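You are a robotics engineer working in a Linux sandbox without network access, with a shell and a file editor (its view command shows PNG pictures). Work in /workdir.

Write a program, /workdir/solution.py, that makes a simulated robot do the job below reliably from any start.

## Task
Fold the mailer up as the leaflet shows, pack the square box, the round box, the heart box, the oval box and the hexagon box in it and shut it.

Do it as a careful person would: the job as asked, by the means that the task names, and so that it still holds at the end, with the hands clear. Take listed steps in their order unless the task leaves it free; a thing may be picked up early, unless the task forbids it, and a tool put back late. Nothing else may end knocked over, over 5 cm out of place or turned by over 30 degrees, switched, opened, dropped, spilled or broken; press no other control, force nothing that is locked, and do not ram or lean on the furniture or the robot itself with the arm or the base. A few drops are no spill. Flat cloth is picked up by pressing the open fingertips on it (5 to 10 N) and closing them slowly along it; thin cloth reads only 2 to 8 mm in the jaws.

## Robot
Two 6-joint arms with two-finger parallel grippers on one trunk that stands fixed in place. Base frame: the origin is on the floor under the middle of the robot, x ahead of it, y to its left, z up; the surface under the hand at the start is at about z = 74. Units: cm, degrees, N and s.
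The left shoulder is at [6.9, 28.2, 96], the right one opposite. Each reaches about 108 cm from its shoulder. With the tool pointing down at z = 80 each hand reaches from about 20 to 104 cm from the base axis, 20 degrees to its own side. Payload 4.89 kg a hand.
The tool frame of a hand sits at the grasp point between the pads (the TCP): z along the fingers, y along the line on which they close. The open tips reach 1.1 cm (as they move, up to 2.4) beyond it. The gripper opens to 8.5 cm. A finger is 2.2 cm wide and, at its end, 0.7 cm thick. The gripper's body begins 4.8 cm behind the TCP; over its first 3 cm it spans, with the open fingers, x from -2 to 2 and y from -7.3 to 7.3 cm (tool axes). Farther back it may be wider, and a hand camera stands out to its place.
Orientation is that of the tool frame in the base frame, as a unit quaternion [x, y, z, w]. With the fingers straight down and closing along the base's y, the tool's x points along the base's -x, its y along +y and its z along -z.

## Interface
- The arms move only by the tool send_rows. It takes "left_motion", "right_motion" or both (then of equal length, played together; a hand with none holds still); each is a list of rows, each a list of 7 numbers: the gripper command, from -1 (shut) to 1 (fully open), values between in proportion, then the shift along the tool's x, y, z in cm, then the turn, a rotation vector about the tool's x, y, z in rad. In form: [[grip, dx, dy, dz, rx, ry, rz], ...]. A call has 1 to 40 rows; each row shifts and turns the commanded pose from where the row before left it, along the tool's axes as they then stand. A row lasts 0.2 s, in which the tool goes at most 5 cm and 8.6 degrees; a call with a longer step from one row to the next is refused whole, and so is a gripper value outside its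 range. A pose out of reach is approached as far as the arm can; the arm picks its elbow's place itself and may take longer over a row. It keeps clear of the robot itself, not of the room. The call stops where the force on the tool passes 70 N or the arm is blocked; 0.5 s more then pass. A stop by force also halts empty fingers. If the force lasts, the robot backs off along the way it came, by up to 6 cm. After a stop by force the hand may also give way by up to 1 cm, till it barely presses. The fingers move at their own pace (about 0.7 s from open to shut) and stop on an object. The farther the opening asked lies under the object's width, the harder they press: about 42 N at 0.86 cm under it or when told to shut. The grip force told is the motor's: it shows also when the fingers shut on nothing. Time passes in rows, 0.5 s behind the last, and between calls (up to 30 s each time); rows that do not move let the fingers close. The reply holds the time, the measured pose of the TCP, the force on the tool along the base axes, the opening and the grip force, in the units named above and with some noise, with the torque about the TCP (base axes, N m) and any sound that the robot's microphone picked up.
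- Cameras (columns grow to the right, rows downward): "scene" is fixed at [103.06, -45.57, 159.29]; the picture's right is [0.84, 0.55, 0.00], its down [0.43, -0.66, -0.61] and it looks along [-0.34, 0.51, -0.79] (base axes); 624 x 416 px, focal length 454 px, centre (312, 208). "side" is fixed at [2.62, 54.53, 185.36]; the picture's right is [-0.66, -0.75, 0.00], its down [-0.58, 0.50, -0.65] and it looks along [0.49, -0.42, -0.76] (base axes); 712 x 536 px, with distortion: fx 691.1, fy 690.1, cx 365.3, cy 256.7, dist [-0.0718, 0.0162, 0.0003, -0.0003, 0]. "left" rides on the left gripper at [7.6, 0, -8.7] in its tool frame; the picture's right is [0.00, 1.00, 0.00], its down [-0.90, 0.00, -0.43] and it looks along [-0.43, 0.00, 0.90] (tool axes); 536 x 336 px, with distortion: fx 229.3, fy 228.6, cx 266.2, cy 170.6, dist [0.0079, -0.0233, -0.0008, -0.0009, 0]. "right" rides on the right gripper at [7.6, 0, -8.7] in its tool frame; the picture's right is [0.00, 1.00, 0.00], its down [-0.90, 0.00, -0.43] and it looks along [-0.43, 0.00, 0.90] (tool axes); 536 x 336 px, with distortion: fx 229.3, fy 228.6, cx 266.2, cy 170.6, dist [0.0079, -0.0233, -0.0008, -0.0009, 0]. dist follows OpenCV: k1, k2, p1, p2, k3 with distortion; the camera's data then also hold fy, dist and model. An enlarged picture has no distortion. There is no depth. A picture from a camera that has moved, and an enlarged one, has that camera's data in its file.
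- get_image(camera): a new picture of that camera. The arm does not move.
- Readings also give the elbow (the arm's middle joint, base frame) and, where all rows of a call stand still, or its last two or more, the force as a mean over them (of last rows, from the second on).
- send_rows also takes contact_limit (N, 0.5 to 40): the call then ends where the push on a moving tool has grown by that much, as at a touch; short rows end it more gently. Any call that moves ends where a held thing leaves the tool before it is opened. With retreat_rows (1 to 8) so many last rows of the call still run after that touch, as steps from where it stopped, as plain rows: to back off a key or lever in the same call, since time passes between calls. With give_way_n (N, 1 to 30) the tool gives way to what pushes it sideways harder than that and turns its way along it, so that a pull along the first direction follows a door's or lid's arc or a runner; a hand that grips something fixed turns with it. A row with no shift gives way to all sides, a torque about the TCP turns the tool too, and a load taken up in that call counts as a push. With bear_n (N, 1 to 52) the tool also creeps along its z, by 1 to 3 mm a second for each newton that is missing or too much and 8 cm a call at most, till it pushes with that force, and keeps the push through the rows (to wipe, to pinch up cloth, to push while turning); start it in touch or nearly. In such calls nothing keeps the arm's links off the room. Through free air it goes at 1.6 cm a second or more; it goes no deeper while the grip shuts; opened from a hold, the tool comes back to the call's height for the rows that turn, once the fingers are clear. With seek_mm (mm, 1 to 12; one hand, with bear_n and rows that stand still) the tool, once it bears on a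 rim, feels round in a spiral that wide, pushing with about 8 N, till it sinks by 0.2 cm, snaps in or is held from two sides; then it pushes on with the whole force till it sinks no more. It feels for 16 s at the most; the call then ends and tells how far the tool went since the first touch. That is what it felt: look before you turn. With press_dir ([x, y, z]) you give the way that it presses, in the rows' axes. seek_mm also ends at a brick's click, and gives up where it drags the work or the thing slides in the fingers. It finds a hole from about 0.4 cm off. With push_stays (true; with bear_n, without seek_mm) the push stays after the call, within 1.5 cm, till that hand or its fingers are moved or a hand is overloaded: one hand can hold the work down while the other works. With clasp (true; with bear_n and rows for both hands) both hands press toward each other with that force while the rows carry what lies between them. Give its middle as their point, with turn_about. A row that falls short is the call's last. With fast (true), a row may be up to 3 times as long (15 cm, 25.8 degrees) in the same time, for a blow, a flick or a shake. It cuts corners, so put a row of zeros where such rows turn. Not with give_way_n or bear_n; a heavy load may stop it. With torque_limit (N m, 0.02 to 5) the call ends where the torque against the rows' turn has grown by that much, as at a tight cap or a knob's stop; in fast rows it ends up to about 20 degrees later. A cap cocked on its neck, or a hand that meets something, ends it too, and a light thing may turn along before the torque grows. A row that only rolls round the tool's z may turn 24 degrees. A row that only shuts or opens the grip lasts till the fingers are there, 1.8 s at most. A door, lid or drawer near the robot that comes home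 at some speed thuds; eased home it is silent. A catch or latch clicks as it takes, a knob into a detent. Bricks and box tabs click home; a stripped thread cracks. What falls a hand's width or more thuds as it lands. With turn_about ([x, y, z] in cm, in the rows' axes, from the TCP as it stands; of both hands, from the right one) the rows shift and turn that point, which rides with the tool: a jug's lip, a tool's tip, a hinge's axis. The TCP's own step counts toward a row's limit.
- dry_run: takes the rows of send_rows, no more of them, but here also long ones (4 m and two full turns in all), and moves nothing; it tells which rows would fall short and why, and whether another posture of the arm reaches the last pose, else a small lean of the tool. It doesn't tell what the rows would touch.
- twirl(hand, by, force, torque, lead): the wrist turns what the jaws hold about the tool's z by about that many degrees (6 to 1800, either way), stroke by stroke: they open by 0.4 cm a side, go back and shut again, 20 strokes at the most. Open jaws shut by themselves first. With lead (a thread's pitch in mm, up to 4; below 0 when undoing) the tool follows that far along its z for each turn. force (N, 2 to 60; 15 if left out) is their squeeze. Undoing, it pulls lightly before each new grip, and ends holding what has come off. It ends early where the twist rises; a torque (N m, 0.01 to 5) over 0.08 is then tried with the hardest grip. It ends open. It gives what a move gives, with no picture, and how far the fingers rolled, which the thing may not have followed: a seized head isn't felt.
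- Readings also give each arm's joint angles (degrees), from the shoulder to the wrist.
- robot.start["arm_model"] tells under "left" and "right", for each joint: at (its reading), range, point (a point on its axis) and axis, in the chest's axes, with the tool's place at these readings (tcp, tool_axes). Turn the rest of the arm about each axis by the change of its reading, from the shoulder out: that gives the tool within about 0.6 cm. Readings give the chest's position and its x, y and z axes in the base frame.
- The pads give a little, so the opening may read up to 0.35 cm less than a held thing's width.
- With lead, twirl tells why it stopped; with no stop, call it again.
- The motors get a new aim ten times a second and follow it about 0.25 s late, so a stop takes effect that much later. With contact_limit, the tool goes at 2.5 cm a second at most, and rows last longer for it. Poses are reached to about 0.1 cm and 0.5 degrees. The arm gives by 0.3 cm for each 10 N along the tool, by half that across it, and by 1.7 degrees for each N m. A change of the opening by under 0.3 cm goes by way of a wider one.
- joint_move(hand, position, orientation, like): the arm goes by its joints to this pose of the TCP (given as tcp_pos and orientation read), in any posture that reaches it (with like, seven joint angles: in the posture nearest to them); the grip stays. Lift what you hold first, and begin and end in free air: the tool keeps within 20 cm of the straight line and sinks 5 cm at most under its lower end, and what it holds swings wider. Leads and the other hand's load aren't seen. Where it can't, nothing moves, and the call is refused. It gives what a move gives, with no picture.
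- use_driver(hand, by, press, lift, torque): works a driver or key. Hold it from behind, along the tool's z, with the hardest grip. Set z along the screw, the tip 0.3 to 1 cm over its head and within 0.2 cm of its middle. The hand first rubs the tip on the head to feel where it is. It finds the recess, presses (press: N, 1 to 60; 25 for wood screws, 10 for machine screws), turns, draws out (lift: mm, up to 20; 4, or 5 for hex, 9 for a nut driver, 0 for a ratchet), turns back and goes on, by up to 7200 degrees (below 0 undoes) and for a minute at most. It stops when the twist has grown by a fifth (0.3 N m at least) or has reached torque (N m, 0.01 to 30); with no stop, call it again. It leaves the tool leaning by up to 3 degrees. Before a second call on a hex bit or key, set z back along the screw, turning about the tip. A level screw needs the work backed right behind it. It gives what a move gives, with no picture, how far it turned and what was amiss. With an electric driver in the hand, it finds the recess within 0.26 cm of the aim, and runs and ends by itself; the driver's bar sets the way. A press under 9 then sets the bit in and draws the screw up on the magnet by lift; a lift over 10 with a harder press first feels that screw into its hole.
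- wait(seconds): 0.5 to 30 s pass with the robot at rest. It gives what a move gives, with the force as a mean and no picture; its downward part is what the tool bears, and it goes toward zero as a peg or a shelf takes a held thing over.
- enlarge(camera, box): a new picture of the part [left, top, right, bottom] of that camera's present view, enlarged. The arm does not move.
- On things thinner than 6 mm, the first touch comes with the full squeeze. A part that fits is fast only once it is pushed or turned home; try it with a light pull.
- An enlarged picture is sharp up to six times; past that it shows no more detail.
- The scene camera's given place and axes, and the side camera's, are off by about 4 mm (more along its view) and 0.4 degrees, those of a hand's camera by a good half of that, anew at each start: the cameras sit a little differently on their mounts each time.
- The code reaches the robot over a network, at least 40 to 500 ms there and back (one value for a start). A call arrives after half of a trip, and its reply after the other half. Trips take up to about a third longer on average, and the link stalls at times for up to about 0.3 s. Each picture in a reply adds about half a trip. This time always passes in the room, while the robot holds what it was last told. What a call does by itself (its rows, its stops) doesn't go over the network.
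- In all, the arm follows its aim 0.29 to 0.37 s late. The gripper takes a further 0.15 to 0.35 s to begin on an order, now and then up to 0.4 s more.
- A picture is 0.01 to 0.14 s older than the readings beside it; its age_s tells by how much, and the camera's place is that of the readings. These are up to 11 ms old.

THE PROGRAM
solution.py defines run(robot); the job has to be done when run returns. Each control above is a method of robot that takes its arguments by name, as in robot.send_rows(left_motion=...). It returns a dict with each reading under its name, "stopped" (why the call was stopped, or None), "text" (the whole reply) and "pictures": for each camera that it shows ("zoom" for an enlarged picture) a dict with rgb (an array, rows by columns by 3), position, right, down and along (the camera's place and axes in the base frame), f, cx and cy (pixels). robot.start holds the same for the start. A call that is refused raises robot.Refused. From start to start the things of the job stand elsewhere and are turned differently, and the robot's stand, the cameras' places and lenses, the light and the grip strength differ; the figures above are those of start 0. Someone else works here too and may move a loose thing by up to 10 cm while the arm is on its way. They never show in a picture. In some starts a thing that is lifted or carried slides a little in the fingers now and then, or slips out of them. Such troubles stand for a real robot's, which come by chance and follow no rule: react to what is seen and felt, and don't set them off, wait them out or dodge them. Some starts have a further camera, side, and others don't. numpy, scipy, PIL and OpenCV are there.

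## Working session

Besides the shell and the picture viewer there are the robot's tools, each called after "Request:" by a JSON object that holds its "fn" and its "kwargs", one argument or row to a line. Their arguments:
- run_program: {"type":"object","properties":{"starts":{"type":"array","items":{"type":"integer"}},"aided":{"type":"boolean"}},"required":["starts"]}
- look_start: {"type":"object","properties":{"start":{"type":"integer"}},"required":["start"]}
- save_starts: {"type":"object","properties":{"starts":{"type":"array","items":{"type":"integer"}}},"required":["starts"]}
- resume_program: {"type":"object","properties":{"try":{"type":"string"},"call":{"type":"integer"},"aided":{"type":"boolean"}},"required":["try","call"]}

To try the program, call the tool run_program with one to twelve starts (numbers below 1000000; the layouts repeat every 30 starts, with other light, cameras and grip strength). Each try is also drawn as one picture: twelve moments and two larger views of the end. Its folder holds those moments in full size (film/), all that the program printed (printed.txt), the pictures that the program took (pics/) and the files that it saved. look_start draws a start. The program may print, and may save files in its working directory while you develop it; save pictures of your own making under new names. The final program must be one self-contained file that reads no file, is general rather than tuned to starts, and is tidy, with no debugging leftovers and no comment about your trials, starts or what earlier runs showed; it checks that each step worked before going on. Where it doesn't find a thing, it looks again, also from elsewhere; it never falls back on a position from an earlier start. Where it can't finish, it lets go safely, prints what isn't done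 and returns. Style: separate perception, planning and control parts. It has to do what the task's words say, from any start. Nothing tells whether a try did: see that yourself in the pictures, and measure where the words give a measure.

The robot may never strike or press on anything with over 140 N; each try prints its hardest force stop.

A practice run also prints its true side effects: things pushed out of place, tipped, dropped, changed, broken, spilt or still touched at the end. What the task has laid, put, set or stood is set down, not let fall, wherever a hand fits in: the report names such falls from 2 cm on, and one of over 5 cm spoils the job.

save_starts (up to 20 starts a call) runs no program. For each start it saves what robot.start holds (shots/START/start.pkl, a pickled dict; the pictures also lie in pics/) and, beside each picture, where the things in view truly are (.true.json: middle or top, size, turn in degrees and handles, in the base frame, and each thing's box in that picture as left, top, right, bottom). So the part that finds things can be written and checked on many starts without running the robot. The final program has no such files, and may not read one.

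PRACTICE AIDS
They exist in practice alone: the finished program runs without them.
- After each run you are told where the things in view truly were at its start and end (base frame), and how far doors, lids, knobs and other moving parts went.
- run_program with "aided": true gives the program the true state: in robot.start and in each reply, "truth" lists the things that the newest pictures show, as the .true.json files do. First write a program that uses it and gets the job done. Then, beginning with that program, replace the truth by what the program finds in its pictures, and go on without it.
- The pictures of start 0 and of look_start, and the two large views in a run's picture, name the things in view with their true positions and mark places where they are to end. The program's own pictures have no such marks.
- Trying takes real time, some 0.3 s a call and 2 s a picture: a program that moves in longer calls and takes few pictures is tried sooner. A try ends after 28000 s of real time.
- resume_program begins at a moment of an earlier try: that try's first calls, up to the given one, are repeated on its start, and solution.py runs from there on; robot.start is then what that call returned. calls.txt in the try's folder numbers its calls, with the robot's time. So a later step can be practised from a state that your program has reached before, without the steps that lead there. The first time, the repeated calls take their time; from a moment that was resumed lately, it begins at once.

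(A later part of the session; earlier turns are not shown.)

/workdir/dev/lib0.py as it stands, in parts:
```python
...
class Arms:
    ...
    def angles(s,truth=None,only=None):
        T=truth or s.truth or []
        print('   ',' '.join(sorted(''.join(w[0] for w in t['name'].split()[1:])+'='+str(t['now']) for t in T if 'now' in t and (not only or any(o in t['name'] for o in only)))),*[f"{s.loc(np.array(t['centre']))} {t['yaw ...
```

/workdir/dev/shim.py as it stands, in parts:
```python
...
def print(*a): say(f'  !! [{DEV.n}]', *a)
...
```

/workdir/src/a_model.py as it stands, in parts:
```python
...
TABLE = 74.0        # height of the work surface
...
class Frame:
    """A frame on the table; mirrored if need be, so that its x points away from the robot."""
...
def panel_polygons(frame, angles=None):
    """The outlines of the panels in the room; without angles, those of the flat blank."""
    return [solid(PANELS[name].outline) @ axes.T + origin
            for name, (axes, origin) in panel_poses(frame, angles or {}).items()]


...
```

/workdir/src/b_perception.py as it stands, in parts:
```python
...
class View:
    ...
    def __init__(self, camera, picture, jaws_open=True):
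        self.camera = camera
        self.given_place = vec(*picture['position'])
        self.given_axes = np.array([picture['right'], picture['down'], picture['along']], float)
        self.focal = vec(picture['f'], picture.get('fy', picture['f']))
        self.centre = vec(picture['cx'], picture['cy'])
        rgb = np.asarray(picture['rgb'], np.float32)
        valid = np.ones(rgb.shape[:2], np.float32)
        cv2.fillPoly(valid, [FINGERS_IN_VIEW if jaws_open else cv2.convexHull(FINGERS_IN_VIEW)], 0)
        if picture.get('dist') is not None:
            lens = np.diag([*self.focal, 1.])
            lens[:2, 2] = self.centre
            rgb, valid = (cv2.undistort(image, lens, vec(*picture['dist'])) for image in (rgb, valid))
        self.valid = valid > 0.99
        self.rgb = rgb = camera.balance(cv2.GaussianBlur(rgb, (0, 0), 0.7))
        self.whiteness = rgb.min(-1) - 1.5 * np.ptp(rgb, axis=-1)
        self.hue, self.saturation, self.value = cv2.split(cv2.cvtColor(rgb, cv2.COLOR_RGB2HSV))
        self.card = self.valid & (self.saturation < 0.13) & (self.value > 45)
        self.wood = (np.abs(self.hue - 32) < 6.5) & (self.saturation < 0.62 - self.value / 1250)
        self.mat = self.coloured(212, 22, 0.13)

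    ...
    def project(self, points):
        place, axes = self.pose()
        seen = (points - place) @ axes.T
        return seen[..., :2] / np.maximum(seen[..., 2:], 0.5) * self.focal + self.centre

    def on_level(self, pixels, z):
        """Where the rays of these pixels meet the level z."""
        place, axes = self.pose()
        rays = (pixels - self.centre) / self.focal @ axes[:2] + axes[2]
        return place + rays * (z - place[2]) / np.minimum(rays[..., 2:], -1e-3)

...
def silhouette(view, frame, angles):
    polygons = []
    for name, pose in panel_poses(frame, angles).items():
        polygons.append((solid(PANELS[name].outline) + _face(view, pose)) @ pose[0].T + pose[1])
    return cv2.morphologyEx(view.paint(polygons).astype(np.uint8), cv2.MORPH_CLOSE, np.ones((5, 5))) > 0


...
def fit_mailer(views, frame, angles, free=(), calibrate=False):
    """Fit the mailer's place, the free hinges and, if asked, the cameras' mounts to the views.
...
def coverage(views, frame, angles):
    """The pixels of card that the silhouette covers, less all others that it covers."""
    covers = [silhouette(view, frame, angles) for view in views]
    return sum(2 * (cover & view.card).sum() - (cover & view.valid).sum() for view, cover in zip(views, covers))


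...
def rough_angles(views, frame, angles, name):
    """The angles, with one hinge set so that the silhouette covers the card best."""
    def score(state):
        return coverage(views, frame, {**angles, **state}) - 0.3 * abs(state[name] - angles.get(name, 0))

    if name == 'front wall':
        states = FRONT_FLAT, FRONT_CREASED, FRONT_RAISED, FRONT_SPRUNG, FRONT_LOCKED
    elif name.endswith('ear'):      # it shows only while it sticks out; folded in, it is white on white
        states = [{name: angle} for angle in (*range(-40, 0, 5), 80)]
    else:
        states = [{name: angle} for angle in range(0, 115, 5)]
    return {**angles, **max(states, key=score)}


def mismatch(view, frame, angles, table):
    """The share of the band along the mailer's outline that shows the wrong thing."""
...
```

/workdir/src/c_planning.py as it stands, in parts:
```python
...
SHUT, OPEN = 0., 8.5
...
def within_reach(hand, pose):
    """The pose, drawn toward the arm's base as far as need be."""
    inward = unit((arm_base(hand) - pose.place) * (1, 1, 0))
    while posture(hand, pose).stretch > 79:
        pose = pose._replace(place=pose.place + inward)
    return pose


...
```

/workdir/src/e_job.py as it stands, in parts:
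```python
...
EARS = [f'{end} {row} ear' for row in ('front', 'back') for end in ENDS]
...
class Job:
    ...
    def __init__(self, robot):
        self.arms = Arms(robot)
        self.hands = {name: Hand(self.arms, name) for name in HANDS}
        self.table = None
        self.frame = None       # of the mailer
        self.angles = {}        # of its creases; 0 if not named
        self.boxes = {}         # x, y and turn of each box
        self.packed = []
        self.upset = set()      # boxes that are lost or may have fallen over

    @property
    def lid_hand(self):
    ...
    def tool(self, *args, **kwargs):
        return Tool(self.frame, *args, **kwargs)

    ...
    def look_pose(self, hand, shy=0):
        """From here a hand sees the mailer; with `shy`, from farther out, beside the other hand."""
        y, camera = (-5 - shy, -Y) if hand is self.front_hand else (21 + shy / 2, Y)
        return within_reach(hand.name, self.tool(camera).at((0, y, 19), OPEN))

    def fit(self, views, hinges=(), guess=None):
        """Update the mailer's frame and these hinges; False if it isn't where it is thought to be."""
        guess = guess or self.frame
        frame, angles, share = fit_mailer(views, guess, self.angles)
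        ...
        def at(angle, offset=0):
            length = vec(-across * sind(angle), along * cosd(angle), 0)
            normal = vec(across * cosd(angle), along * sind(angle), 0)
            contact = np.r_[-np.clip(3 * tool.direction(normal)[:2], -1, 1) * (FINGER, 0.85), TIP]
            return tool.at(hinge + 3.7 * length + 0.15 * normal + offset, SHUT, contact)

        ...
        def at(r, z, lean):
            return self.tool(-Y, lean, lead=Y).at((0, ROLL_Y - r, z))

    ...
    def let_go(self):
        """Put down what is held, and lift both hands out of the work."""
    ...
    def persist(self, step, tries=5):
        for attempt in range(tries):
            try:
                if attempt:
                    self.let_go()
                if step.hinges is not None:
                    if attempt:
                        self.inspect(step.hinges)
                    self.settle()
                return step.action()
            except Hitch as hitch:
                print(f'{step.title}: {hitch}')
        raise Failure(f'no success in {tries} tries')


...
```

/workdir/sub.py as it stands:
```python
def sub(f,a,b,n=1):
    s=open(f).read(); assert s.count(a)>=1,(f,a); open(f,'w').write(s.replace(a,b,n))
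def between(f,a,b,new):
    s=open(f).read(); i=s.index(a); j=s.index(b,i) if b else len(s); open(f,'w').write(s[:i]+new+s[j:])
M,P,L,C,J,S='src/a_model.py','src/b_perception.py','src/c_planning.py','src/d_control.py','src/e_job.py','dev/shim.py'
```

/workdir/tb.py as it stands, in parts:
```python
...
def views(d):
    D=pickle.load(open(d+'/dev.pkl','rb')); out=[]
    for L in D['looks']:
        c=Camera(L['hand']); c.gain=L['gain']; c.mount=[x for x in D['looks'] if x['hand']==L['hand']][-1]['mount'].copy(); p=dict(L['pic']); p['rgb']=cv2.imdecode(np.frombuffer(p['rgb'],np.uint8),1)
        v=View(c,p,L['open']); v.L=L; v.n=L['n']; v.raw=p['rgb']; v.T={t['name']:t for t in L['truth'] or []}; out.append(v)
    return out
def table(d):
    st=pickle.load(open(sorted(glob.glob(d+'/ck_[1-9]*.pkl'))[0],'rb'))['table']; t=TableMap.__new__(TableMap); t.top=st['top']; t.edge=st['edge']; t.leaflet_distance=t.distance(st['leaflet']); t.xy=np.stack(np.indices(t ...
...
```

```bash
cd /workdir && grep -E "FIT|!!|====" runs/063_start43/log.txt | cut -c1-260; cat ov.py | head -30; ls runs/063_start43 runs/063_start43/pics | head -70
```

```text
==== 0 find the things (call 0)
   FIT [3, 5, 8, 10] q=0.97 [79.08  5.22  7.45] d=[-0.29  0.25  1.45] {} | 
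   FIT [12, 14, 16, 19, 21, 23] q=0.98 [79.08  5.64  7.55] d=[0.   0.42 0.11] {} | 
==== 1 raise the sides (call 24)
   FIT [33, 34] q=0.92 [73.85  8.51  0.46] d=[0.09 0.01 0.46] {} | 
   FIT [41] q=0.96 [73.87  8.51  0.49] d=[0.03 0.   0.03] {} | 
   FIT [67, 68] q=0.81 [73.78  8.45  0.86] d=[-0.09 -0.06  0.36] {} | 
   FIT [67, 68] q=0.82 [73.78  8.46  0.85] d=[ 0.    0.01 -0.01] {'near side': 90, 'far side': 89, 'near front ear': -27, 'far front ear': -22, 'near back ear': -19, 'far back ear': -22} | 
==== 2 fold the ears in (call 68)
   FIT [75] q=0.72 [73.81  8.5   0.91] d=[0.02 0.04 0.06] {} | 
   FIT [89] q=0.76 [74.09  8.38  0.18] d=[ 0.28 -0.13 -0.74] {} | 
   FIT [99, 100] q=0.54 [73.8   8.45  0.9 ] d=[-0.28  0.07  0.73] {} | 
   FIT [99, 100] q=0.90 [73.78  8.45  0.93] d=[-0.02 -0.    0.02] {'near side': 86, 'far side': 82, 'near front ear': 80, 'far front ear': 79, 'near back ear': -18, 'far back ear': 81} | 
  !! [100] fold the ears in: an ear is not folded in
   FIT [104, 105] q=0.88 [73.8   8.44  0.9 ] d=[ 0.02 -0.01 -0.03] {} | 
   FIT [104, 105] q=0.87 [73.8   8.44  0.9 ] d=[-0.    0.    0.01] {'near side': 86, 'far side': 82, 'near front ear': 80, 'far front ear': 79, 'near back ear': -30, 'far back ear': 81} | 
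   FIT [112] q=0.80 [73.99  8.38  0.44] d=[ 0.19 -0.06 -0.47] {} | 
   FIT [118, 119] q=0.79 [73.79  8.48  0.94] d=[-0.2  0.1  0.5] {} | 
   FIT [118, 119] q=0.89 [73.79  8.48  0.92] d=[ 0.01 -0.   -0.02] {'near side': 84, 'far side': 82, 'near front ear': 80, 'far front ear': 79, 'near back ear': -25, 'far back ear': 81} | 
  !! [119] fold the ears in: an ear is not folded in
   FIT [123, 124] q=0.87 [73.79  8.47  0.87] d=[-0.   -0.01 -0.05] {} | 
   FIT [123, 124] q=0.89 [73.79  8.47  0.88] d=[-0.    0.    0.01] {'near side': 84, 'far side': 82, 'near front ear': 80, 'far front ear': 79, 'near back ear': -30, 'far back ear': 81} | 
   FIT [131] q=0.83 [73.94  8.41  0.5 ] d=[ 0.15 -0.06 -0.39] {} | 
   FIT [137, 138] q=0.83 [73.77  8.49  0.94] d=[-0.17  0.09  0.44] {} | 
   FIT [137, 138] q=0.91 [73.77  8.49  0.92] d=[ 0.   -0.   -0.01] {'near side': 82, 'far side': 82, 'near front ear': 80, 'far front ear': 79, 'near back ear': -20, 'far back ear': 81} | 
  !! [138] fold the ears in: an ear is not folded in
   FIT [142, 143] q=0.90 [73.77  8.49  0.91] d=[-0.   -0.   -0.01] {} | 
   FIT [142, 143] q=0.87 [73.77  8.49  0.91] d=[ 0.  0. -0.] {'near side': 82, 'far side': 82, 'near front ear': 80, 'far front ear': 79, 'near back ear': -30, 'far back ear': 81} | 
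   FIT [150] q=0.81 [73.82  8.43  0.78] d=[ 0.05 -0.06 -0.12] {} | 
   FIT [156, 157] q=0.86 [73.75  8.53  0.95] d=[-0.07  0.1   0.16] {} | 
   FIT [156, 157] q=0.92 [73.76  8.53  0.93] d=[ 0.01 -0.   -0.01] {'near side': 81, 'far side': 82, 'near front ear': 80, 'far front ear': 79, 'near back ear': -19, 'far back ear': 81} | 
  !! [157] fold the ears in: an ear is not folded in
   FIT [161, 162] q=0.89 [73.74  8.53  0.93] d=[-0.01 -0.    0.  ] {} | 
   FIT [161, 162] q=0.89 [73.75  8.53  0.93] d=[ 0.    0.   -0.01] {'near side': 81, 'far side': 82, 'near front ear': 80, 'far front ear': 79, 'near back ear': -20, 'far back ear': 81} | 
   FIT [169] q=0.87 [73.85  8.43  0.64] d=[ 0.1  -0.1  -0.28] {} | 
   FIT [175, 176] q=0.85 [73.72  8.57  0.99] d=[-0.13  0.14  0.34] {} | 
   FIT [175, 176] q=0.91 [73.72  8.57  0.97] d=[ 0.01  0.   -0.02] {'near side': 80, 'far side': 82, 'near front ear': 80, 'far front ear': 79, 'near back ear': -19, 'far back ear': 81} | 
  !! [176] fold the ears in: an ear is not folded in
from tb import *
from tb import _match_edges
def tangles(L,D=None):
    mir=L['frame'][1]; out={}
    for t in L['truth']:
        if 'now' in t:
            n=t['name'].replace('mailer ','').replace('lid wing','wing').replace('lid flap','flap'); n=n.replace('left','far' if mir else 'near').replace('right','near' if mir else 'far'); out[n]=t['now']
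    return out
def tframe(L):
    t=[t for t in L['truth'] if t['name']=='mailer'][0]; return Frame(*t['centre'][:2],(t['yaw']+90)%180-90,L['frame'][1])
def draw(v,fr,a,k=2):
    im=cv2.undistort(v.raw,np.array([[v.focal[0],0,v.centre[0]],[0,v.focal[1],v.centre[1]],[0,0,1]]),np.array(v.L['pic']['dist'])); im=cv2.resize(im[...,::-1],None,fx=k,fy=k,interpolation=cv2.INTER_CUBIC)
    ms=list(_match_edges(v,fr,a,3)); P=panel_poses(fr,a); hit=0
    for n,(ax,o) in P.items():
        cv2.polylines(im,[np.round((v.project(solid(PANELS[n].outline)@ax.T+o)+.5)*k-.5).astype(np.int32)],True,(255,128,0),1)
    for _,n,flat,nor,px in ms:
        g=((v.project(flat@P[n][0].T+P[n][1])-px)*nor).sum(1); hit+=(abs(g)<1.5).sum()
        for p,e in zip(px,g): cv2.circle(im,tuple(np.round((p+.5)*k-.5).astype(int)),2,(0,200,0) if abs(e)<1.5 else (0,0,255),-1)
    cv2.putText(im,f'{v.n} {agreement([v],fr,a):.2f}',(5,25),0,.8,(0,255,255),2); return im
if __name__=='__main__':
    V={v.n:v for v in views(sys.argv[1])}; ims=[]
    for n in sys.argv[2:]:
        v=V[int(n)]; a={**v.L['angles'],**tangles(v.L)}; ims.append(draw(v,tframe(v.L),a,2.2)[100:620,250:950])
    while len(ims)%2: ims.append(ims[0]*0)
    cv2.imwrite('pics/m.png',np.vstack([np.hstack(ims[i:i+2]) for i in range(0,len(ims),2)]))
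runs/063_start43:
calls.txt
ck_0.pkl
ck_1.pkl
ck_2.pkl
dev.pkl
film
film.png
log.txt
pics
printed.txt
solution.py

runs/063_start43/pics:
000_left.json
000_left.png
000_right.json
000_right.png
000_scene.json
000_scene.png
000_side.json
000_side.png
004_left.json
004_left.png
006_left.json
006_left.png
010_right.json
010_right.png
013_right.json
013_right.png
016_right.json
016_right.png
018_right.json
018_right.png
021_right.json
021_right.png
025_left.json
025_left.png
027_left.json
027_left.png
030_left.json
030_left.png
044_left.json
044_left.png
045_right.json
045_right.png
054_left.json
054_left.png
090_left.json
090_left.png
091_right.json
091_right.png
099_left.json
099_left.png
117_right.json
117_right.png
129_left.json
129_left.png
130_right.json
130_right.png
135_left.json
135_left.png
136_right.json
136_right.png
144_right.json
144_right.png
151_left.json
151_left.png
152_right.json
152_right.png
```

View /workdir/runs/063_start43/film.png

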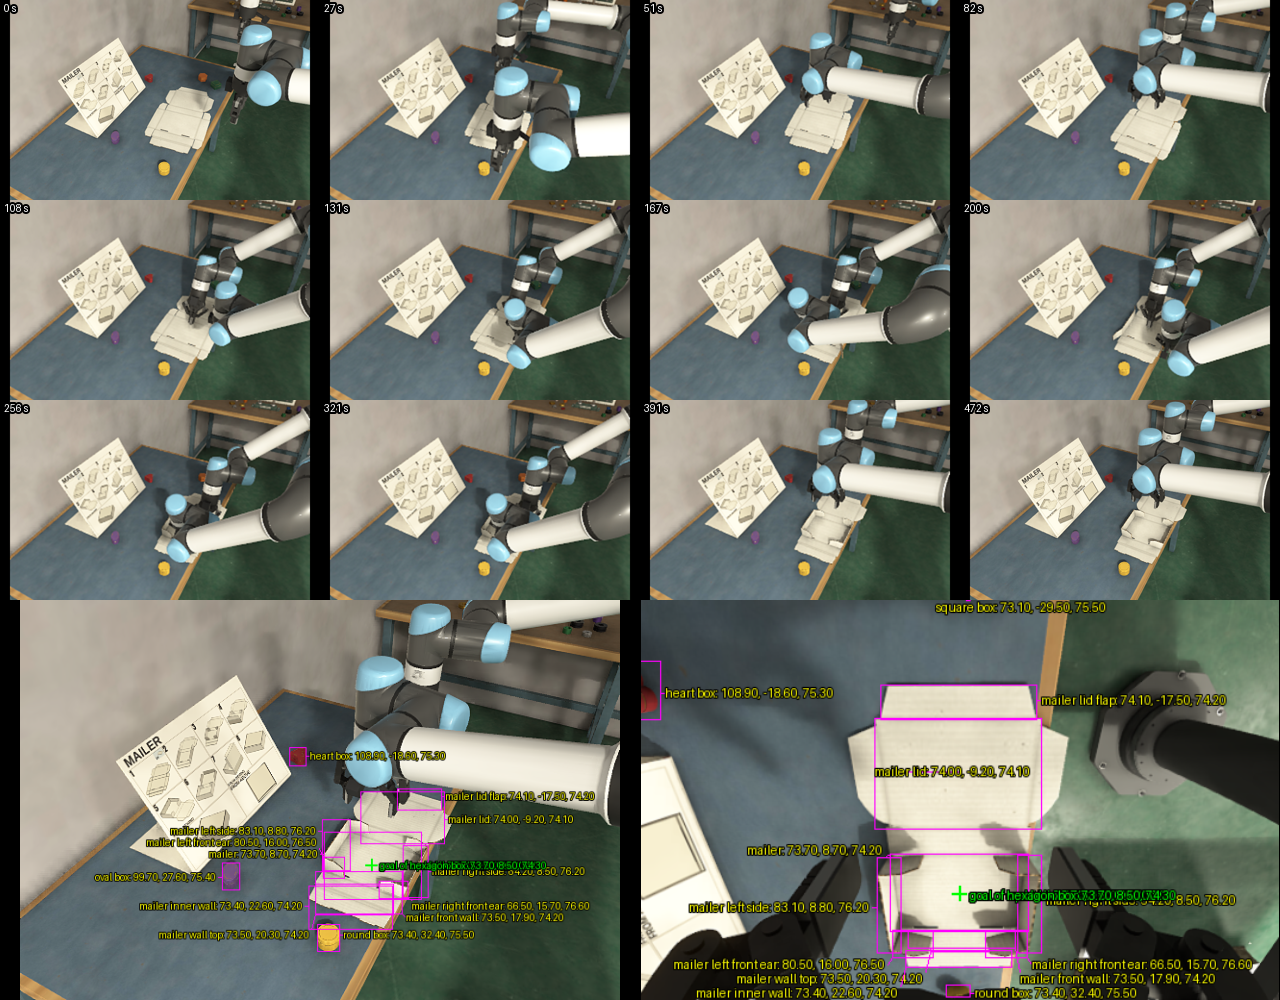

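```bash
cd /workdir && cat > /tmp/t.py <<'E'
import sys; sys.path.insert(0,'/workdir')
from tb import *
V={v.n:v for v in views('runs/063_start43')}
ims=[]
for n in (99,100,67,68):
    v=V[n]; fr=Frame(*v.L['frame'][0],v.L['frame'][1])
    a=np.clip(v.rgb,0,255).astype(np.uint8)[...,::-1].copy(); b=a.copy(); b[v.card]=(0,0,255); b[v.mat]=(255,0,0)
    for p in panel_polygons(fr,{**v.L['angles'],'near back ear':-20}): cv2.polylines(b,[v.project(p).astype(np.int32)],True,(0,255,255),1)
    ims.append(np.hstack([a,b]))
cv2.imwrite('pics/m.png',np.vstack(ims[:3]))
E
python3 /tmp/t.py
```

```text
(no output)
```

View /workdir/pics/m.png

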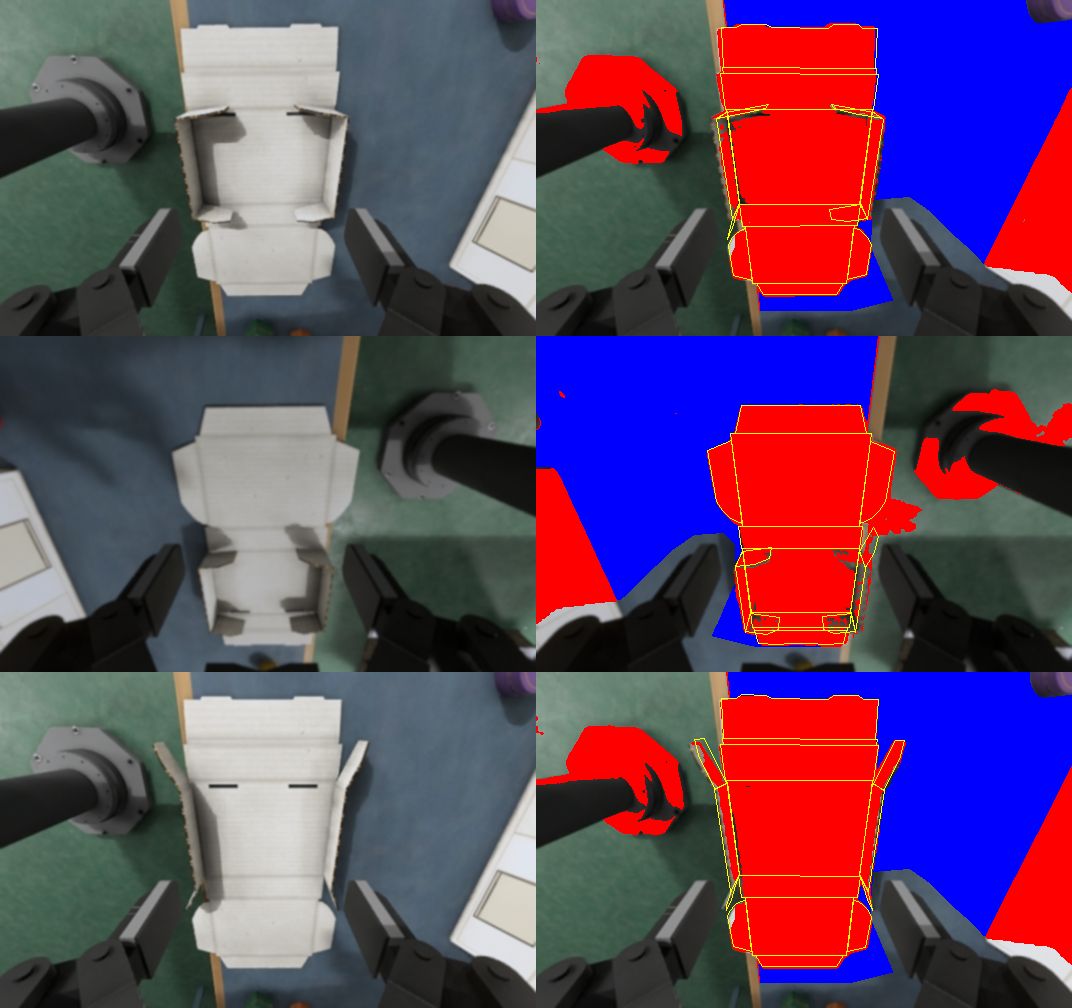

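```bash
cd /workdir && ls shots | tr '\n' ' '; ls -d runs/06* | tr '\n' ' '; cat > /tmp/t.py <<'E'
import sys; sys.path.insert(0,'/workdir')
from tb import *
ims=[]
for d in sorted(glob.glob('runs/060_*')+glob.glob('runs/063_*')):
    V=[v for v in views(d) if v.L['stage']=='fold the ears in']
    v=V[3]
    a=np.clip(v.rgb,0,255).astype(np.uint8)[...,::-1].copy(); a[v.card]=(a[v.card]*.6+(0,0,100)).astype(np.uint8)
    a=cv2.resize(a,None,fx=.6,fy=.6); cv2.putText(a,d[-2:],(5,20),0,.7,(0,255,255),2); ims.append(a)
cv2.imwrite('pics/m.png',np.vstack([np.hstack(ims[i:i+4]) for i in range(0,20,4)]))
E
python3 /tmp/t.py
```

```text
0 1 10 11 12 13 14 15 16 17 18 19 2 3 4 5 6 7 8 9 runs/060_start30 runs/060_start31 runs/060_start32 runs/060_start33 runs/060_start34 runs/060_start35 runs/060_start36 runs/060_start37 runs/060_start38 runs/060_start39 runs/061_start11 runs/061_start13 runs/061_start16 runs/062_start11 runs/062_start13 runs/062_start16 runs/063_start40 runs/063_start41 runs/063_start42 runs/063_start43 runs/063_start44 runs/063_start45 runs/063_start46 runs/063_start47 runs/063_start48 runs/063_start49 
```

View /workdir/pics/m.png

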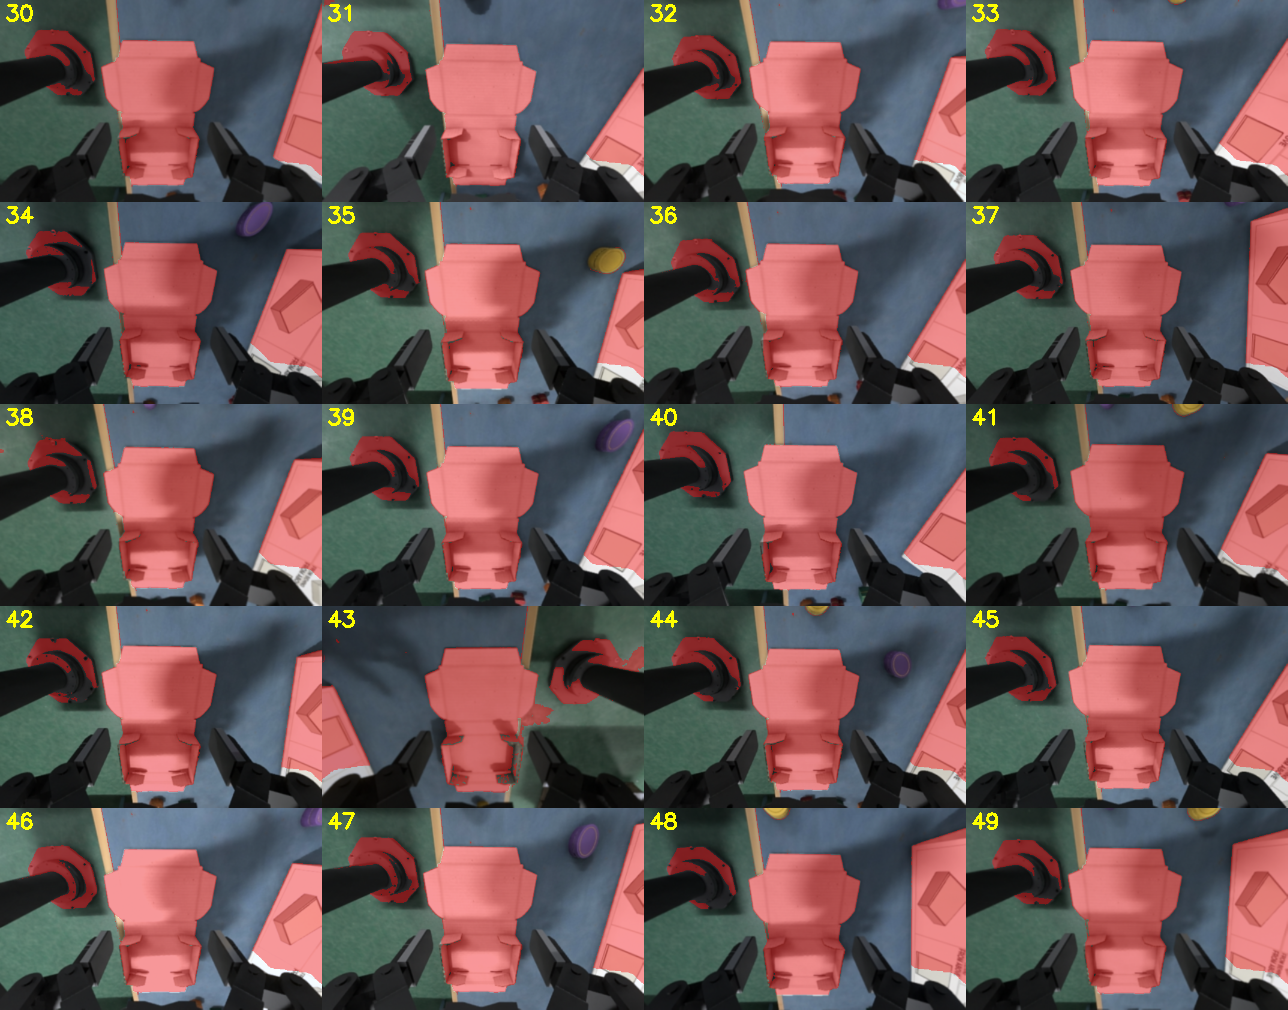

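```bash
cd /workdir && cat > /tmp/t.py <<'E'
import sys; sys.path.insert(0,'/workdir')
from tb import *
for d in sorted(glob.glob('runs/060_*')+glob.glob('runs/063_*')):
    t=table(d); G=[];F=[];Ms=[]
    V=[v for v in views(d) if v.L['stage'] in('fold the ears in','raise the sides','fold the wings and the flap','fold the front wall over')]
    for v in V:
        fr=Frame(*v.L['frame'][0],v.L['frame'][1]); cover=silhouette(v,fr,v.L['angles'])
        g=(v.rgb[...,1]-np.maximum(v.rgb[...,0],v.rgb[...,2]))/(v.value+1e-6)
        inn=(distance_transform_edt(cover)>4)&v.card
        gr=v.on_level(np.dstack(np.indices(cover.shape)[::-1]),TABLE)
        out=distance_transform_edt(~cover)
        fl=v.valid&(gr[...,0]<t.edge-.5)&(out>5)&(out<22)&(v.value>45)
        G.append(g[inn]); F.append(np.c_[g[fl],v.saturation[fl]])
        Ms.append(v.saturation[v.valid&(gr[...,0]>t.edge+3)&(out>5)&(out<22)&(np.abs(v.hue-212)<25)])
    G=np.concatenate(G);F=np.concatenate(F);Ms=np.concatenate(Ms); c=F[:,1]<.13
    print(d[-2:],'card g',np.percentile(G,[50,99,99.9])*100,'floor g',np.percentile(F[:,0],[2,10,50])*100,'as card',round(c.mean(),3),np.percentile(F[c,0],[10,50])*100 if c.any() else '','mat sat',np.percentile(Ms,[1,10,50]))
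E
python3 /tmp/t.py
```

```text
30 card g [-0.46  0.48  1.34] floor g [-4.18  3.54  9.89] as card 0.103 [-4.46 -3.13] mat sat [0.21 0.27 0.29]
31 card g [-0.31  0.41  0.71] floor g [-4.19  3.88  9.27] as card 0.053 [-5.29  1.48] mat sat [0.26 0.28 0.3 ]
32 card g [-0.85  0.33  0.63] floor g [-3.58  6.43 10.59] as card 0.075 [-4.31 -2.7 ] mat sat [0.22 0.27 0.29]
33 card g [-0.46  0.36  0.74] floor g [4.45 6.64 9.43] as card 0.011 [-5.18 -4.1 ] mat sat [0.21 0.27 0.3 ]
34 card g [0.16 1.32 2.08] floor g [-5.68  4.67  9.51] as card 0.036 [-7.43 -5.85] mat sat [0.27 0.29 0.32]
35 card g [-1.03  0.77  1.34] floor g [-2.05  6.39 11.54] as card 0.087 [-2.49 -1.13] mat sat [0.23 0.25 0.27]
36 card g [-0.82  0.25  1.61] floor g [-4.82  3.45  9.75] as card 0.095 [-5.17 -4.05] mat sat [0.16 0.27 0.29]
37 card g [-0.34  0.55  1.2 ] floor g [-4.55  5.22 10.05] as card 0.067 [-5.32 -4.01] mat sat [0.17 0.28 0.3 ]
38 card g [-1.67  0.59  1.67] floor g [-1.6   9.17 14.03] as card 0.058 [-2.15 -1.01] mat sat [0.16 0.24 0.27]
39 card g [-0.5   0.42  1.13] floor g [-5.22  3.49  9.19] as card 0.079 [-5.69 -4.55] mat sat [0.26 0.28 0.3 ]
40 card g [-0.64  0.72  2.69] floor g [1.53 4.72 8.01] as card 0.037 [-5.29  1.49] mat sat [0.01 0.3  0.32]
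41 card g [-0.53  0.54  1.91] floor g [ 6.25  8.3  10.59] as card 0.012 [-4.37 -3.42] mat sat [0.24 0.27 0.29]
42 card g [-1.44  0.32  3.91] floor g [-2.73  4.41 11.12] as card 0.093 [-3.23 -1.94] mat sat [0.14 0.25 0.28]
43 card g [-1.09  0.17  6.1 ] floor g [ 4.34  6.28 14.19] as card 0.127 [4.15 5.38] mat sat [0.21 0.24 0.27]
44 card g [-1.14  0.27  4.04] floor g [-2.54  6.28 10.58] as card 0.143 [-2.54  0.46] mat sat [0.14 0.25 0.27]
45 card g [0.22 1.27 2.14] floor g [ 6.4   7.67 10.95] as card 0.007 [-4.13 -3.06] mat sat [0.26 0.28 0.3 ]
46 card g [-1.11  0.75  1.51] floor g [-3.17  6.06 10.39] as card 0.073 [-3.88 -2.37] mat sat [0.1  0.25 0.28]
47 card g [-0.42  0.67  1.34] floor g [-3.6   4.86  9.74] as card 0.095 [-3.84 -2.85] mat sat [0.24 0.26 0.28]
48 card g [-0.51  0.69  1.36] floor g [2.03 5.03 7.82] as card 0.014 [-7.67 -6.49] mat sat [0.24 0.3  0.32]
49 card g [0.01 1.26 2.36] floor g [-3.82  6.66 10.4 ] as card 0.067 [-4.4  -3.22] mat sat [0.26 0.28 0.3 ]
```

```bash
cd /workdir && python3 - <<'E'
from sub import *
sub(P,'''        self.card = self.valid & (self.saturation < 0.13) & (self.value > 45)
''','''        greenish = rgb[..., 1] > 1.03 * rgb[..., ::2].max(-1)       # the floor, even where it glares
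        self.card = self.valid & ~greenish & (self.saturation < 0.13) & (self.value > 45)
''')
sub(J,'''        self.upset = set()      # boxes that are lost or may have fallen over
''','''        self.upset = set()      # boxes that are lost or may have fallen over
        self.attempt = 0        # at the present step
''')
sub(J,'''        """From here a hand sees the mailer; with `shy`, from farther out, beside the other hand."""
        y, camera = (-5 - shy, -Y) if hand is self.front_hand else (21 + shy / 2, Y)
        return within_reach(hand.name, self.tool(camera).at((0, y, 19), OPEN))
''','''        """From here a hand sees the mailer; with `shy`, from farther out, beside the other hand.

        Each new attempt at a step looks from another place, so that a glare does not mislead it again.
        """
        y, camera = (-5 - shy, -Y) if hand is self.front_hand else (21 + shy / 2, Y)
        return within_reach(hand.name, self.tool(camera).at((-3 * (self.attempt % 3), y, 19), OPEN))
''')
sub(J,'''        for attempt in range(tries):
            try:
                if attempt:
                    self.let_go()
                if step.hinges is not None:
                    if attempt:
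''','''        for self.attempt in range(tries):
            try:
                if self.attempt:
                    self.let_go()
                if step.hinges is not None:
                    if self.attempt:
''')
E
cat > /tmp/t.py <<'E'
import sys; sys.path.insert(0,'/workdir')
from tb import *
from multiprocessing import Pool
SIDES=['near side','far side']; EARS=[f'{e} {r} ear' for r in('front','back') for e in('near','far')]
def one(d):
    V=views(d); out=[d[-2:]]
    for st,k in (('raise the sides',slice(-2,None)),('fold the ears in',slice(2,4))):
        vs=[v for v in V if v.L['stage']==st][k]; L=vs[0].L; fr=Frame(*L['frame'][0],L['frame'][1]); a=dict(L['angles'])
        fr=fit_mailer(vs,fr,a)[0]
        for n in SIDES+EARS: a=rough_angles(vs,fr,a,n)
        m=[]
        for n in EARS:
            m.append(coverage(vs,fr,{**a,n:80})-max(coverage(vs,fr,{**a,n:x}) for x in range(-40,0,5)))
        out+=[[a[n] for n in SIDES],[int(x) for x in m]]
    return out
with Pool(4) as p:
    for o in p.map(one,sorted(glob.glob('runs/060_*')+glob.glob('runs/063_*'))): print(*o)
E
python3 /tmp/t.py
```

```text
30 [90, 85] [-344, -655, -109, -401] [85, 80] [732, 790, 81, 348]
31 [95, 85] [-426, -505, -67, -365] [90, 80] [629, 796, 93, 326]
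32 [90, 85] [-365, -661, -154, -404] [85, 80] [693, 831, 235, 254]
33 [90, 85] [-289, -541, -138, -353] [85, 80] [709, 793, 143, 279]
34 [90, 85] [-295, -521, -147, -293] [90, 80] [564, 796, 180, 242]
35 [90, 85] [24, -506, -164, -288] [85, 80] [648, 766, 117, 199]
36 [90, 85] [-244, -607, -77, -408] [85, 80] [648, 819, 73, 342]
37 [90, 85] [-283, -572, -153, -418] [85, 80] [636, 755, 205, 282]
38 [90, 85] [-3, -535, -104, -422] [85, 80] [742, 808, 135, 351]
39 [90, 90] [-298, -598, -181, -208] [85, 80] [696, 781, 183, 258]
40 [90, 85] [-403, -585, -29, -381] [85, 80] [702, 823, 54, 391]
41 [90, 85] [-397, -617, -262, -337] [85, 80] [681, 810, 231, 214]
42 [90, 85] [-104, -518, -152, -325] [90, 80] [562, 851, 96, 269]
43 [95, 90] [-109, -632, -96, -196] [90, 80] [574, 816, 183, 194]
44 [95, 90] [-178, -565, -143, -201] [90, 85] [572, 635, 174, 261]
45 [90, 85] [-258, -564, -72, -422] [85, 80] [687, 741, 191, 384]
46 [90, 85] [-261, -590, -191, -301] [85, 80] [691, 828, 171, 253]
47 [90, 85] [-295, -571, -126, -438] [90, 75] [567, 885, 112, 391]
48 [90, 85] [-436, -602, -201, -300] [85, 80] [738, 843, 148, 253]
49 [90, 85] [-307, -621, -148, -389] [85, 80] [716, 836, 104, 283]
```

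```bash
cd /workdir && grep -h "near front ear" runs/060_start35/log.txt runs/060_start38/log.txt | cut -c1-230; cat > /tmp/t.py <<'E'
import sys; sys.path.insert(0,'/workdir')
from tb import *
ims=[]
for d in ('060_start35','060_start38','063_start40','063_start42'):
    row=[]
    for v in [v for v in views('runs/'+d) if v.L['stage']=='raise the sides'][-2:]:
        a=np.clip(v.rgb,0,255).astype(np.uint8)[...,::-1].copy(); b=a.copy(); b[v.card]=(b[v.card]*.6+(0,0,100)).astype(np.uint8)
        row+=[cv2.resize(x[30:300,120:400],None,fx=1.1,fy=1.1) for x in (a,b)]
    ims.append(np.hstack(row))
cv2.imwrite('pics/m.png',np.vstack(ims))
E
python3 /tmp/t.py
```

```text
   FIT [80, 81] q=0.86 [68.72 -8.31  0.6 ] d=[-0.02  0.01  0.02] {'near side': 90, 'far side': 88, 'near front ear': -21, 'far front ear': -15, 'near back ear': -25, 'far back ear': -17} | 
   FIT [112, 113] q=0.97 [68.78 -8.31  0.65] d=[-0.02 -0.   -0.02] {'near side': 85, 'far side': 83, 'near front ear': 80, 'far front ear': 79, 'near back ear': 80, 'far back ear': 80} | 
   FIT [92, 93] q=0.88 [69.35 -8.85 -2.98] d=[-0.03  0.   -0.02] {'near side': 89, 'far side': 87, 'near front ear': -21, 'far front ear': -12, 'near back ear': -30, 'far back ear': -14} | 
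   FIT [127, 128] q=0.98 [69.33 -8.83 -3.02] d=[-0.02 -0.   -0.02] {'near side': 85, 'far side': 84, 'near front ear': 80, 'far front ear': 79, 'near back ear': 81, 'far back ear': 80} | 
```

View /workdir/pics/m.png

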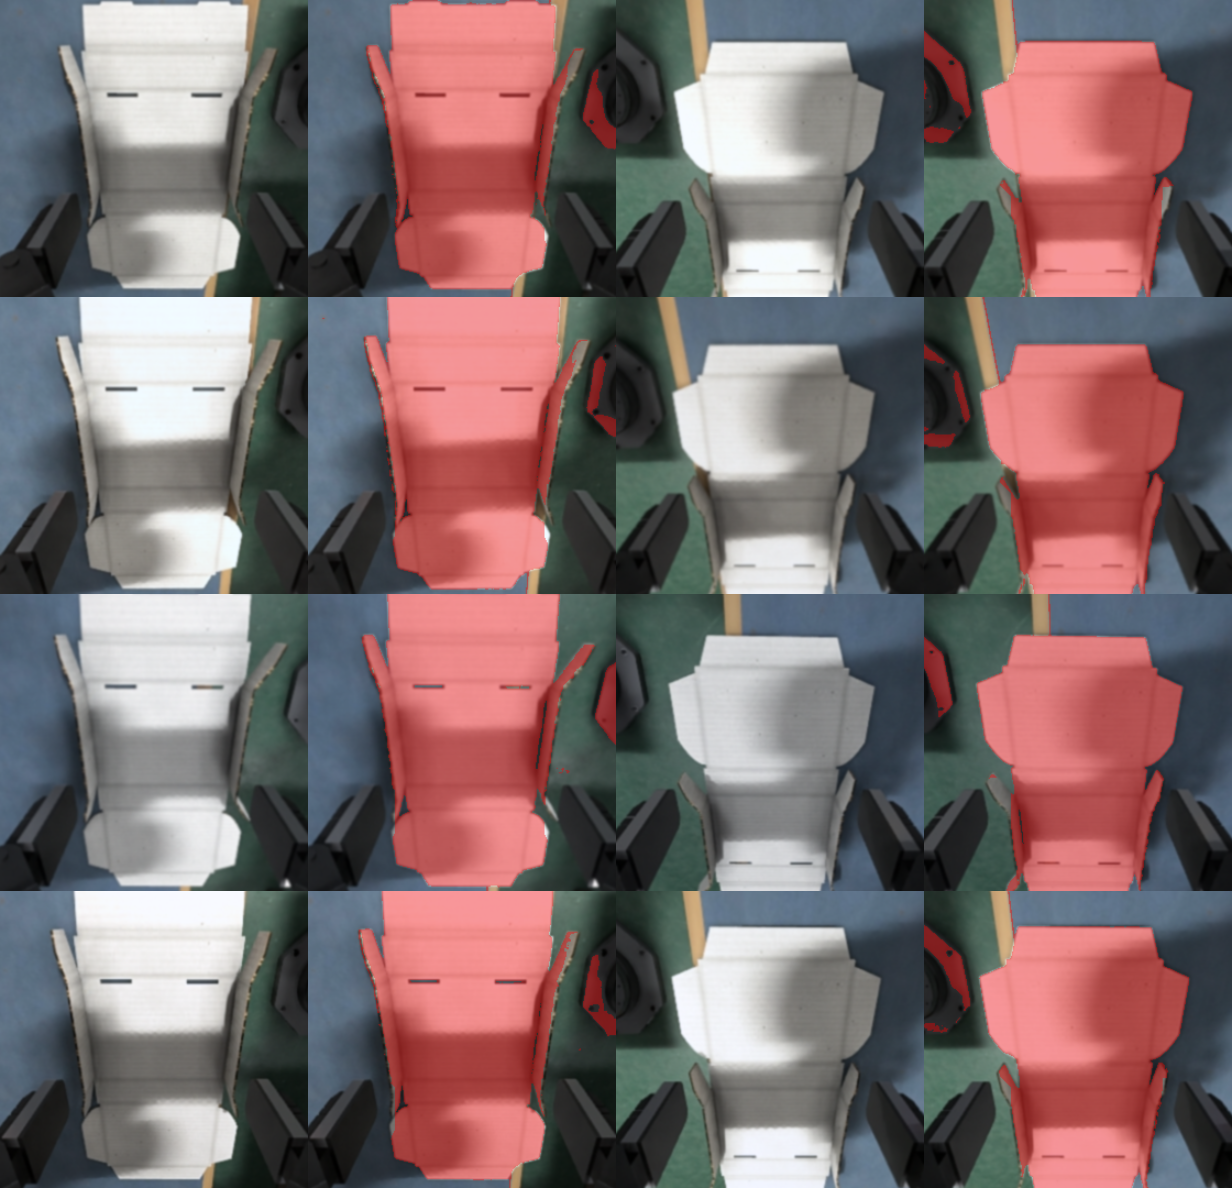

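```bash
cd /workdir && cp /tmp/t.py /tmp/t_show.py && python3 - <<'E'
from sub import *
sub(P,'''        greenish = rgb[..., 1] > 1.03 * rgb[..., ::2].max(-1)       # the floor, even where it glares
        self.card = self.valid & ~greenish & (self.saturation < 0.13) & (self.value > 45)
''','''        greenish = rgb[..., 1] > 1.03 * rgb[..., ::2].max(-1)       # the floor, even where it glares
        warm = np.abs(self.hue - 55) < 20                           # card in the shade
        self.card = self.valid & ~greenish & (self.saturation < np.where(warm, 0.2, 0.13)) & (self.value > 45)
''')
sub(P,'''(*range(-40, 0, 5), 80)]''','''(*range(-40, 0, 5), angles.get(name, 0))]''')
E
cat > /tmp/t.py <<'E'
import sys; sys.path.insert(0,'/workdir')
from tb import *
from multiprocessing import Pool
SIDES=['near side','far side']; EARS=[f'{e} {r} ear' for r in('front','back') for e in('near','far')]
def one(d):
    V=views(d); out=[d[-2:]]; t=table(d)
    for st,k in (('raise the sides',slice(-2,None)),('fold the ears in',slice(2,4))):
        vs=[v for v in V if v.L['stage']==st][k]; L=vs[0].L; fr=Frame(*L['frame'][0],L['frame'][1]); a=dict(L['angles'])
        fr=fit_mailer(vs,fr,a)[0]
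        for n in SIDES+EARS: a=rough_angles(vs,fr,a,n)
        m=[]
        for n in EARS:
            m.append(coverage(vs,fr,{**a,n:80})-max(coverage(vs,fr,{**a,n:x}) for x in range(-40,0,5)))
        out+=[[a[n] for n in SIDES],[int(x) for x in m]]
    for st,H in (('fold the front wall over',['front wall']),('fold the wings and the flap',['near wing','far wing','flap']),('raise the back wall',['back wall','lid']),('shut the lid',['back wall','lid'])):
        vs=[v for v in V if v.L['stage']==st][-2:]
        if not vs: continue
        L=vs[0].L; fr=Frame(*L['frame'][0],L['frame'][1]); a=dict(L['angles']); f,_,q=fit_mailer(vs,fr,a); fr=f if q>.35 else fr
        for n in H: a=rough_angles(vs,fr,a,n)
        fr,a,q=fit_mailer(vs,fr,a,H); out+=[[round(a[n]) for n in H],round(float(q),2)]
    mm=[mismatch(v,Frame(*v.L['frame'][0],v.L['frame'][1]),v.L['angles'],t) for v in V if v.L['stage'].startswith('pack') and not v.L['open']]
    out.append(round(float(max(mm or [0])),3))
    return out
with Pool(4) as p:
    for o in p.map(one,sorted(glob.glob('runs/060_*')+glob.glob('runs/063_*'))): print(*o)
E
python3 /tmp/t.py; for d in runs/060_* runs/063_*; do grep MISM $d/log.txt | sort | tail -1 | tr -d ' A-Z\n'; echo -n ' '; done
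```

```text
30 [90, 85] [-393, -659, -127, -401] [85, 80] [709, 790, 71, 348] [87] 0.96 [101, 96, 79] 0.9 [37, -2] 0.87 [85, 92] 0.98 0.011
31 [90, 85] [-495, -509, -52, -365] [85, 80] [742, 796, 102, 326] [88] 0.94 [102, 92, 71] 0.9 [39, 3] 0.76 [86, 93] 0.91 0.002
32 [85, 85] [-426, -661, -202, -404] [80, 80] [820, 831, 208, 254] [88] 0.94 [87, 95, 73] 0.93 [35, 3] 0.93 [87, 89] 0.92 0.005
33 [90, 85] [-303, -543, -146, -353] [85, 80] [679, 793, 133, 279] [87] 0.94 [101, 96, 79] 0.93 [42, -2] 0.85 [86, 91] 0.98 0.008
34 [90, 85] [-367, -535, -155, -293] [85, 80] [680, 796, 176, 242] [87] 0.99 [98, 93, 79] 0.96 [43, -3] 0.98 [85, 92] 0.99 0.002
35 [90, 85] [-104, -526, -178, -290] [85, 80] [648, 766, 121, 199] [88] 0.98 [102, 95, 79] 0.94 [35, -1] 0.88 [85, 93] 0.99 0.007
36 [90, 85] [-274, -607, -85, -408] [80, 80] [788, 819, 96, 342] [87] 0.97 [99, 98, 71] 0.89 [37, -3] 0.81 [86, 89] 0.99 0.002
37 [85, 85] [-362, -572, -180, -422] [85, 80] [628, 755, 203, 282] [87] 0.94 [100, 93, 78] 0.96 [40, 0] 0.83 [86, 92] 0.98 0.002
38 [90, 85] [-181, -577, -120, -432] [85, 80] [754, 808, 123, 351] [88] 0.98 [99, 84, 78] 0.89 [38, -2] 0.9 [86, 90] 0.98 0.003
39 [90, 90] [-405, -598, -195, -208] [85, 80] [686, 781, 187, 258] [87] 0.98 [100, 96, 79] 0.9 [37, -2] 0.88 [86, 91] 0.98 0.002
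40 [90, 85] [-483, -585, -29, -381] [85, 80] [702, 823, 62, 391] [87] 0.99 [99, 87, 75] 0.97 [43, -3] 0.87 [86, 93] 0.98 0.003
41 [85, 85] [-475, -633, -232, -337] [80, 80] [830, 810, 255, 214] [87] 0.97 [99, 95, 69] 0.9 [42, -4] 0.89 [86, 92] 0.99 0.006
42 [90, 85] [-132, -559, -163, -325] [85, 80] [715, 851, 103, 269] [88] 0.98 [100, 97, 77] 0.85 [37, -4] 0.88 [86, 92] 0.97 0.003
43 [90, 85] [-392, -542, -219, -228] [85, 80] [693, 816, 192, 192] 0.0
44 [90, 90] [-293, -569, -184, -201] [85, 85] [702, 635, 200, 265] [88] 0.98 [98, 94, 77] 0.91 [38, -3] 0.92 [86, 93] 0.92 0.003
45 [85, 85] [-348, -572, -71, -422] [85, 80] [679, 741, 195, 384] [88] 0.97 [97, 95, 79] 0.88 [40, -2] 0.93 [86, 92] 0.99 0.006
46 [85, 85] [-314, -594, -209, -301] [85, 80] [649, 828, 157, 253] [87] 0.94 [96, 87, 75] 0.94 [41, -3] 0.87 [89, 87] 0.95 0.002
47 [90, 85] [-401, -601, -137, -438] [85, 75] [694, 885, 134, 391] [87] 0.99 [99, 100, 72] 0.85 [42, -5] 0.79 [84, 94] 0.94 0.008
48 [85, 85] [-490, -602, -177, -300] [85, 80] [742, 843, 138, 253] [87] 0.96 [101, 86, 70] 0.96 [35, -1] 0.82 [86, 92] 0.99 0.004
49 [90, 85] [-449, -635, -158, -389] [85, 80] [626, 836, 86, 283] [87] 0.95 [97, 85, 71] 0.94 [40, -1] 0.91 [87, 89] 0.99 0.019
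0.011 0.002 0.005 0.007 0.002 0.010 0.002 0.002 0.003 0.002 0.003 0.006 0.008  0.003 0.008 0.002 0.008 0.002 0.019 
```

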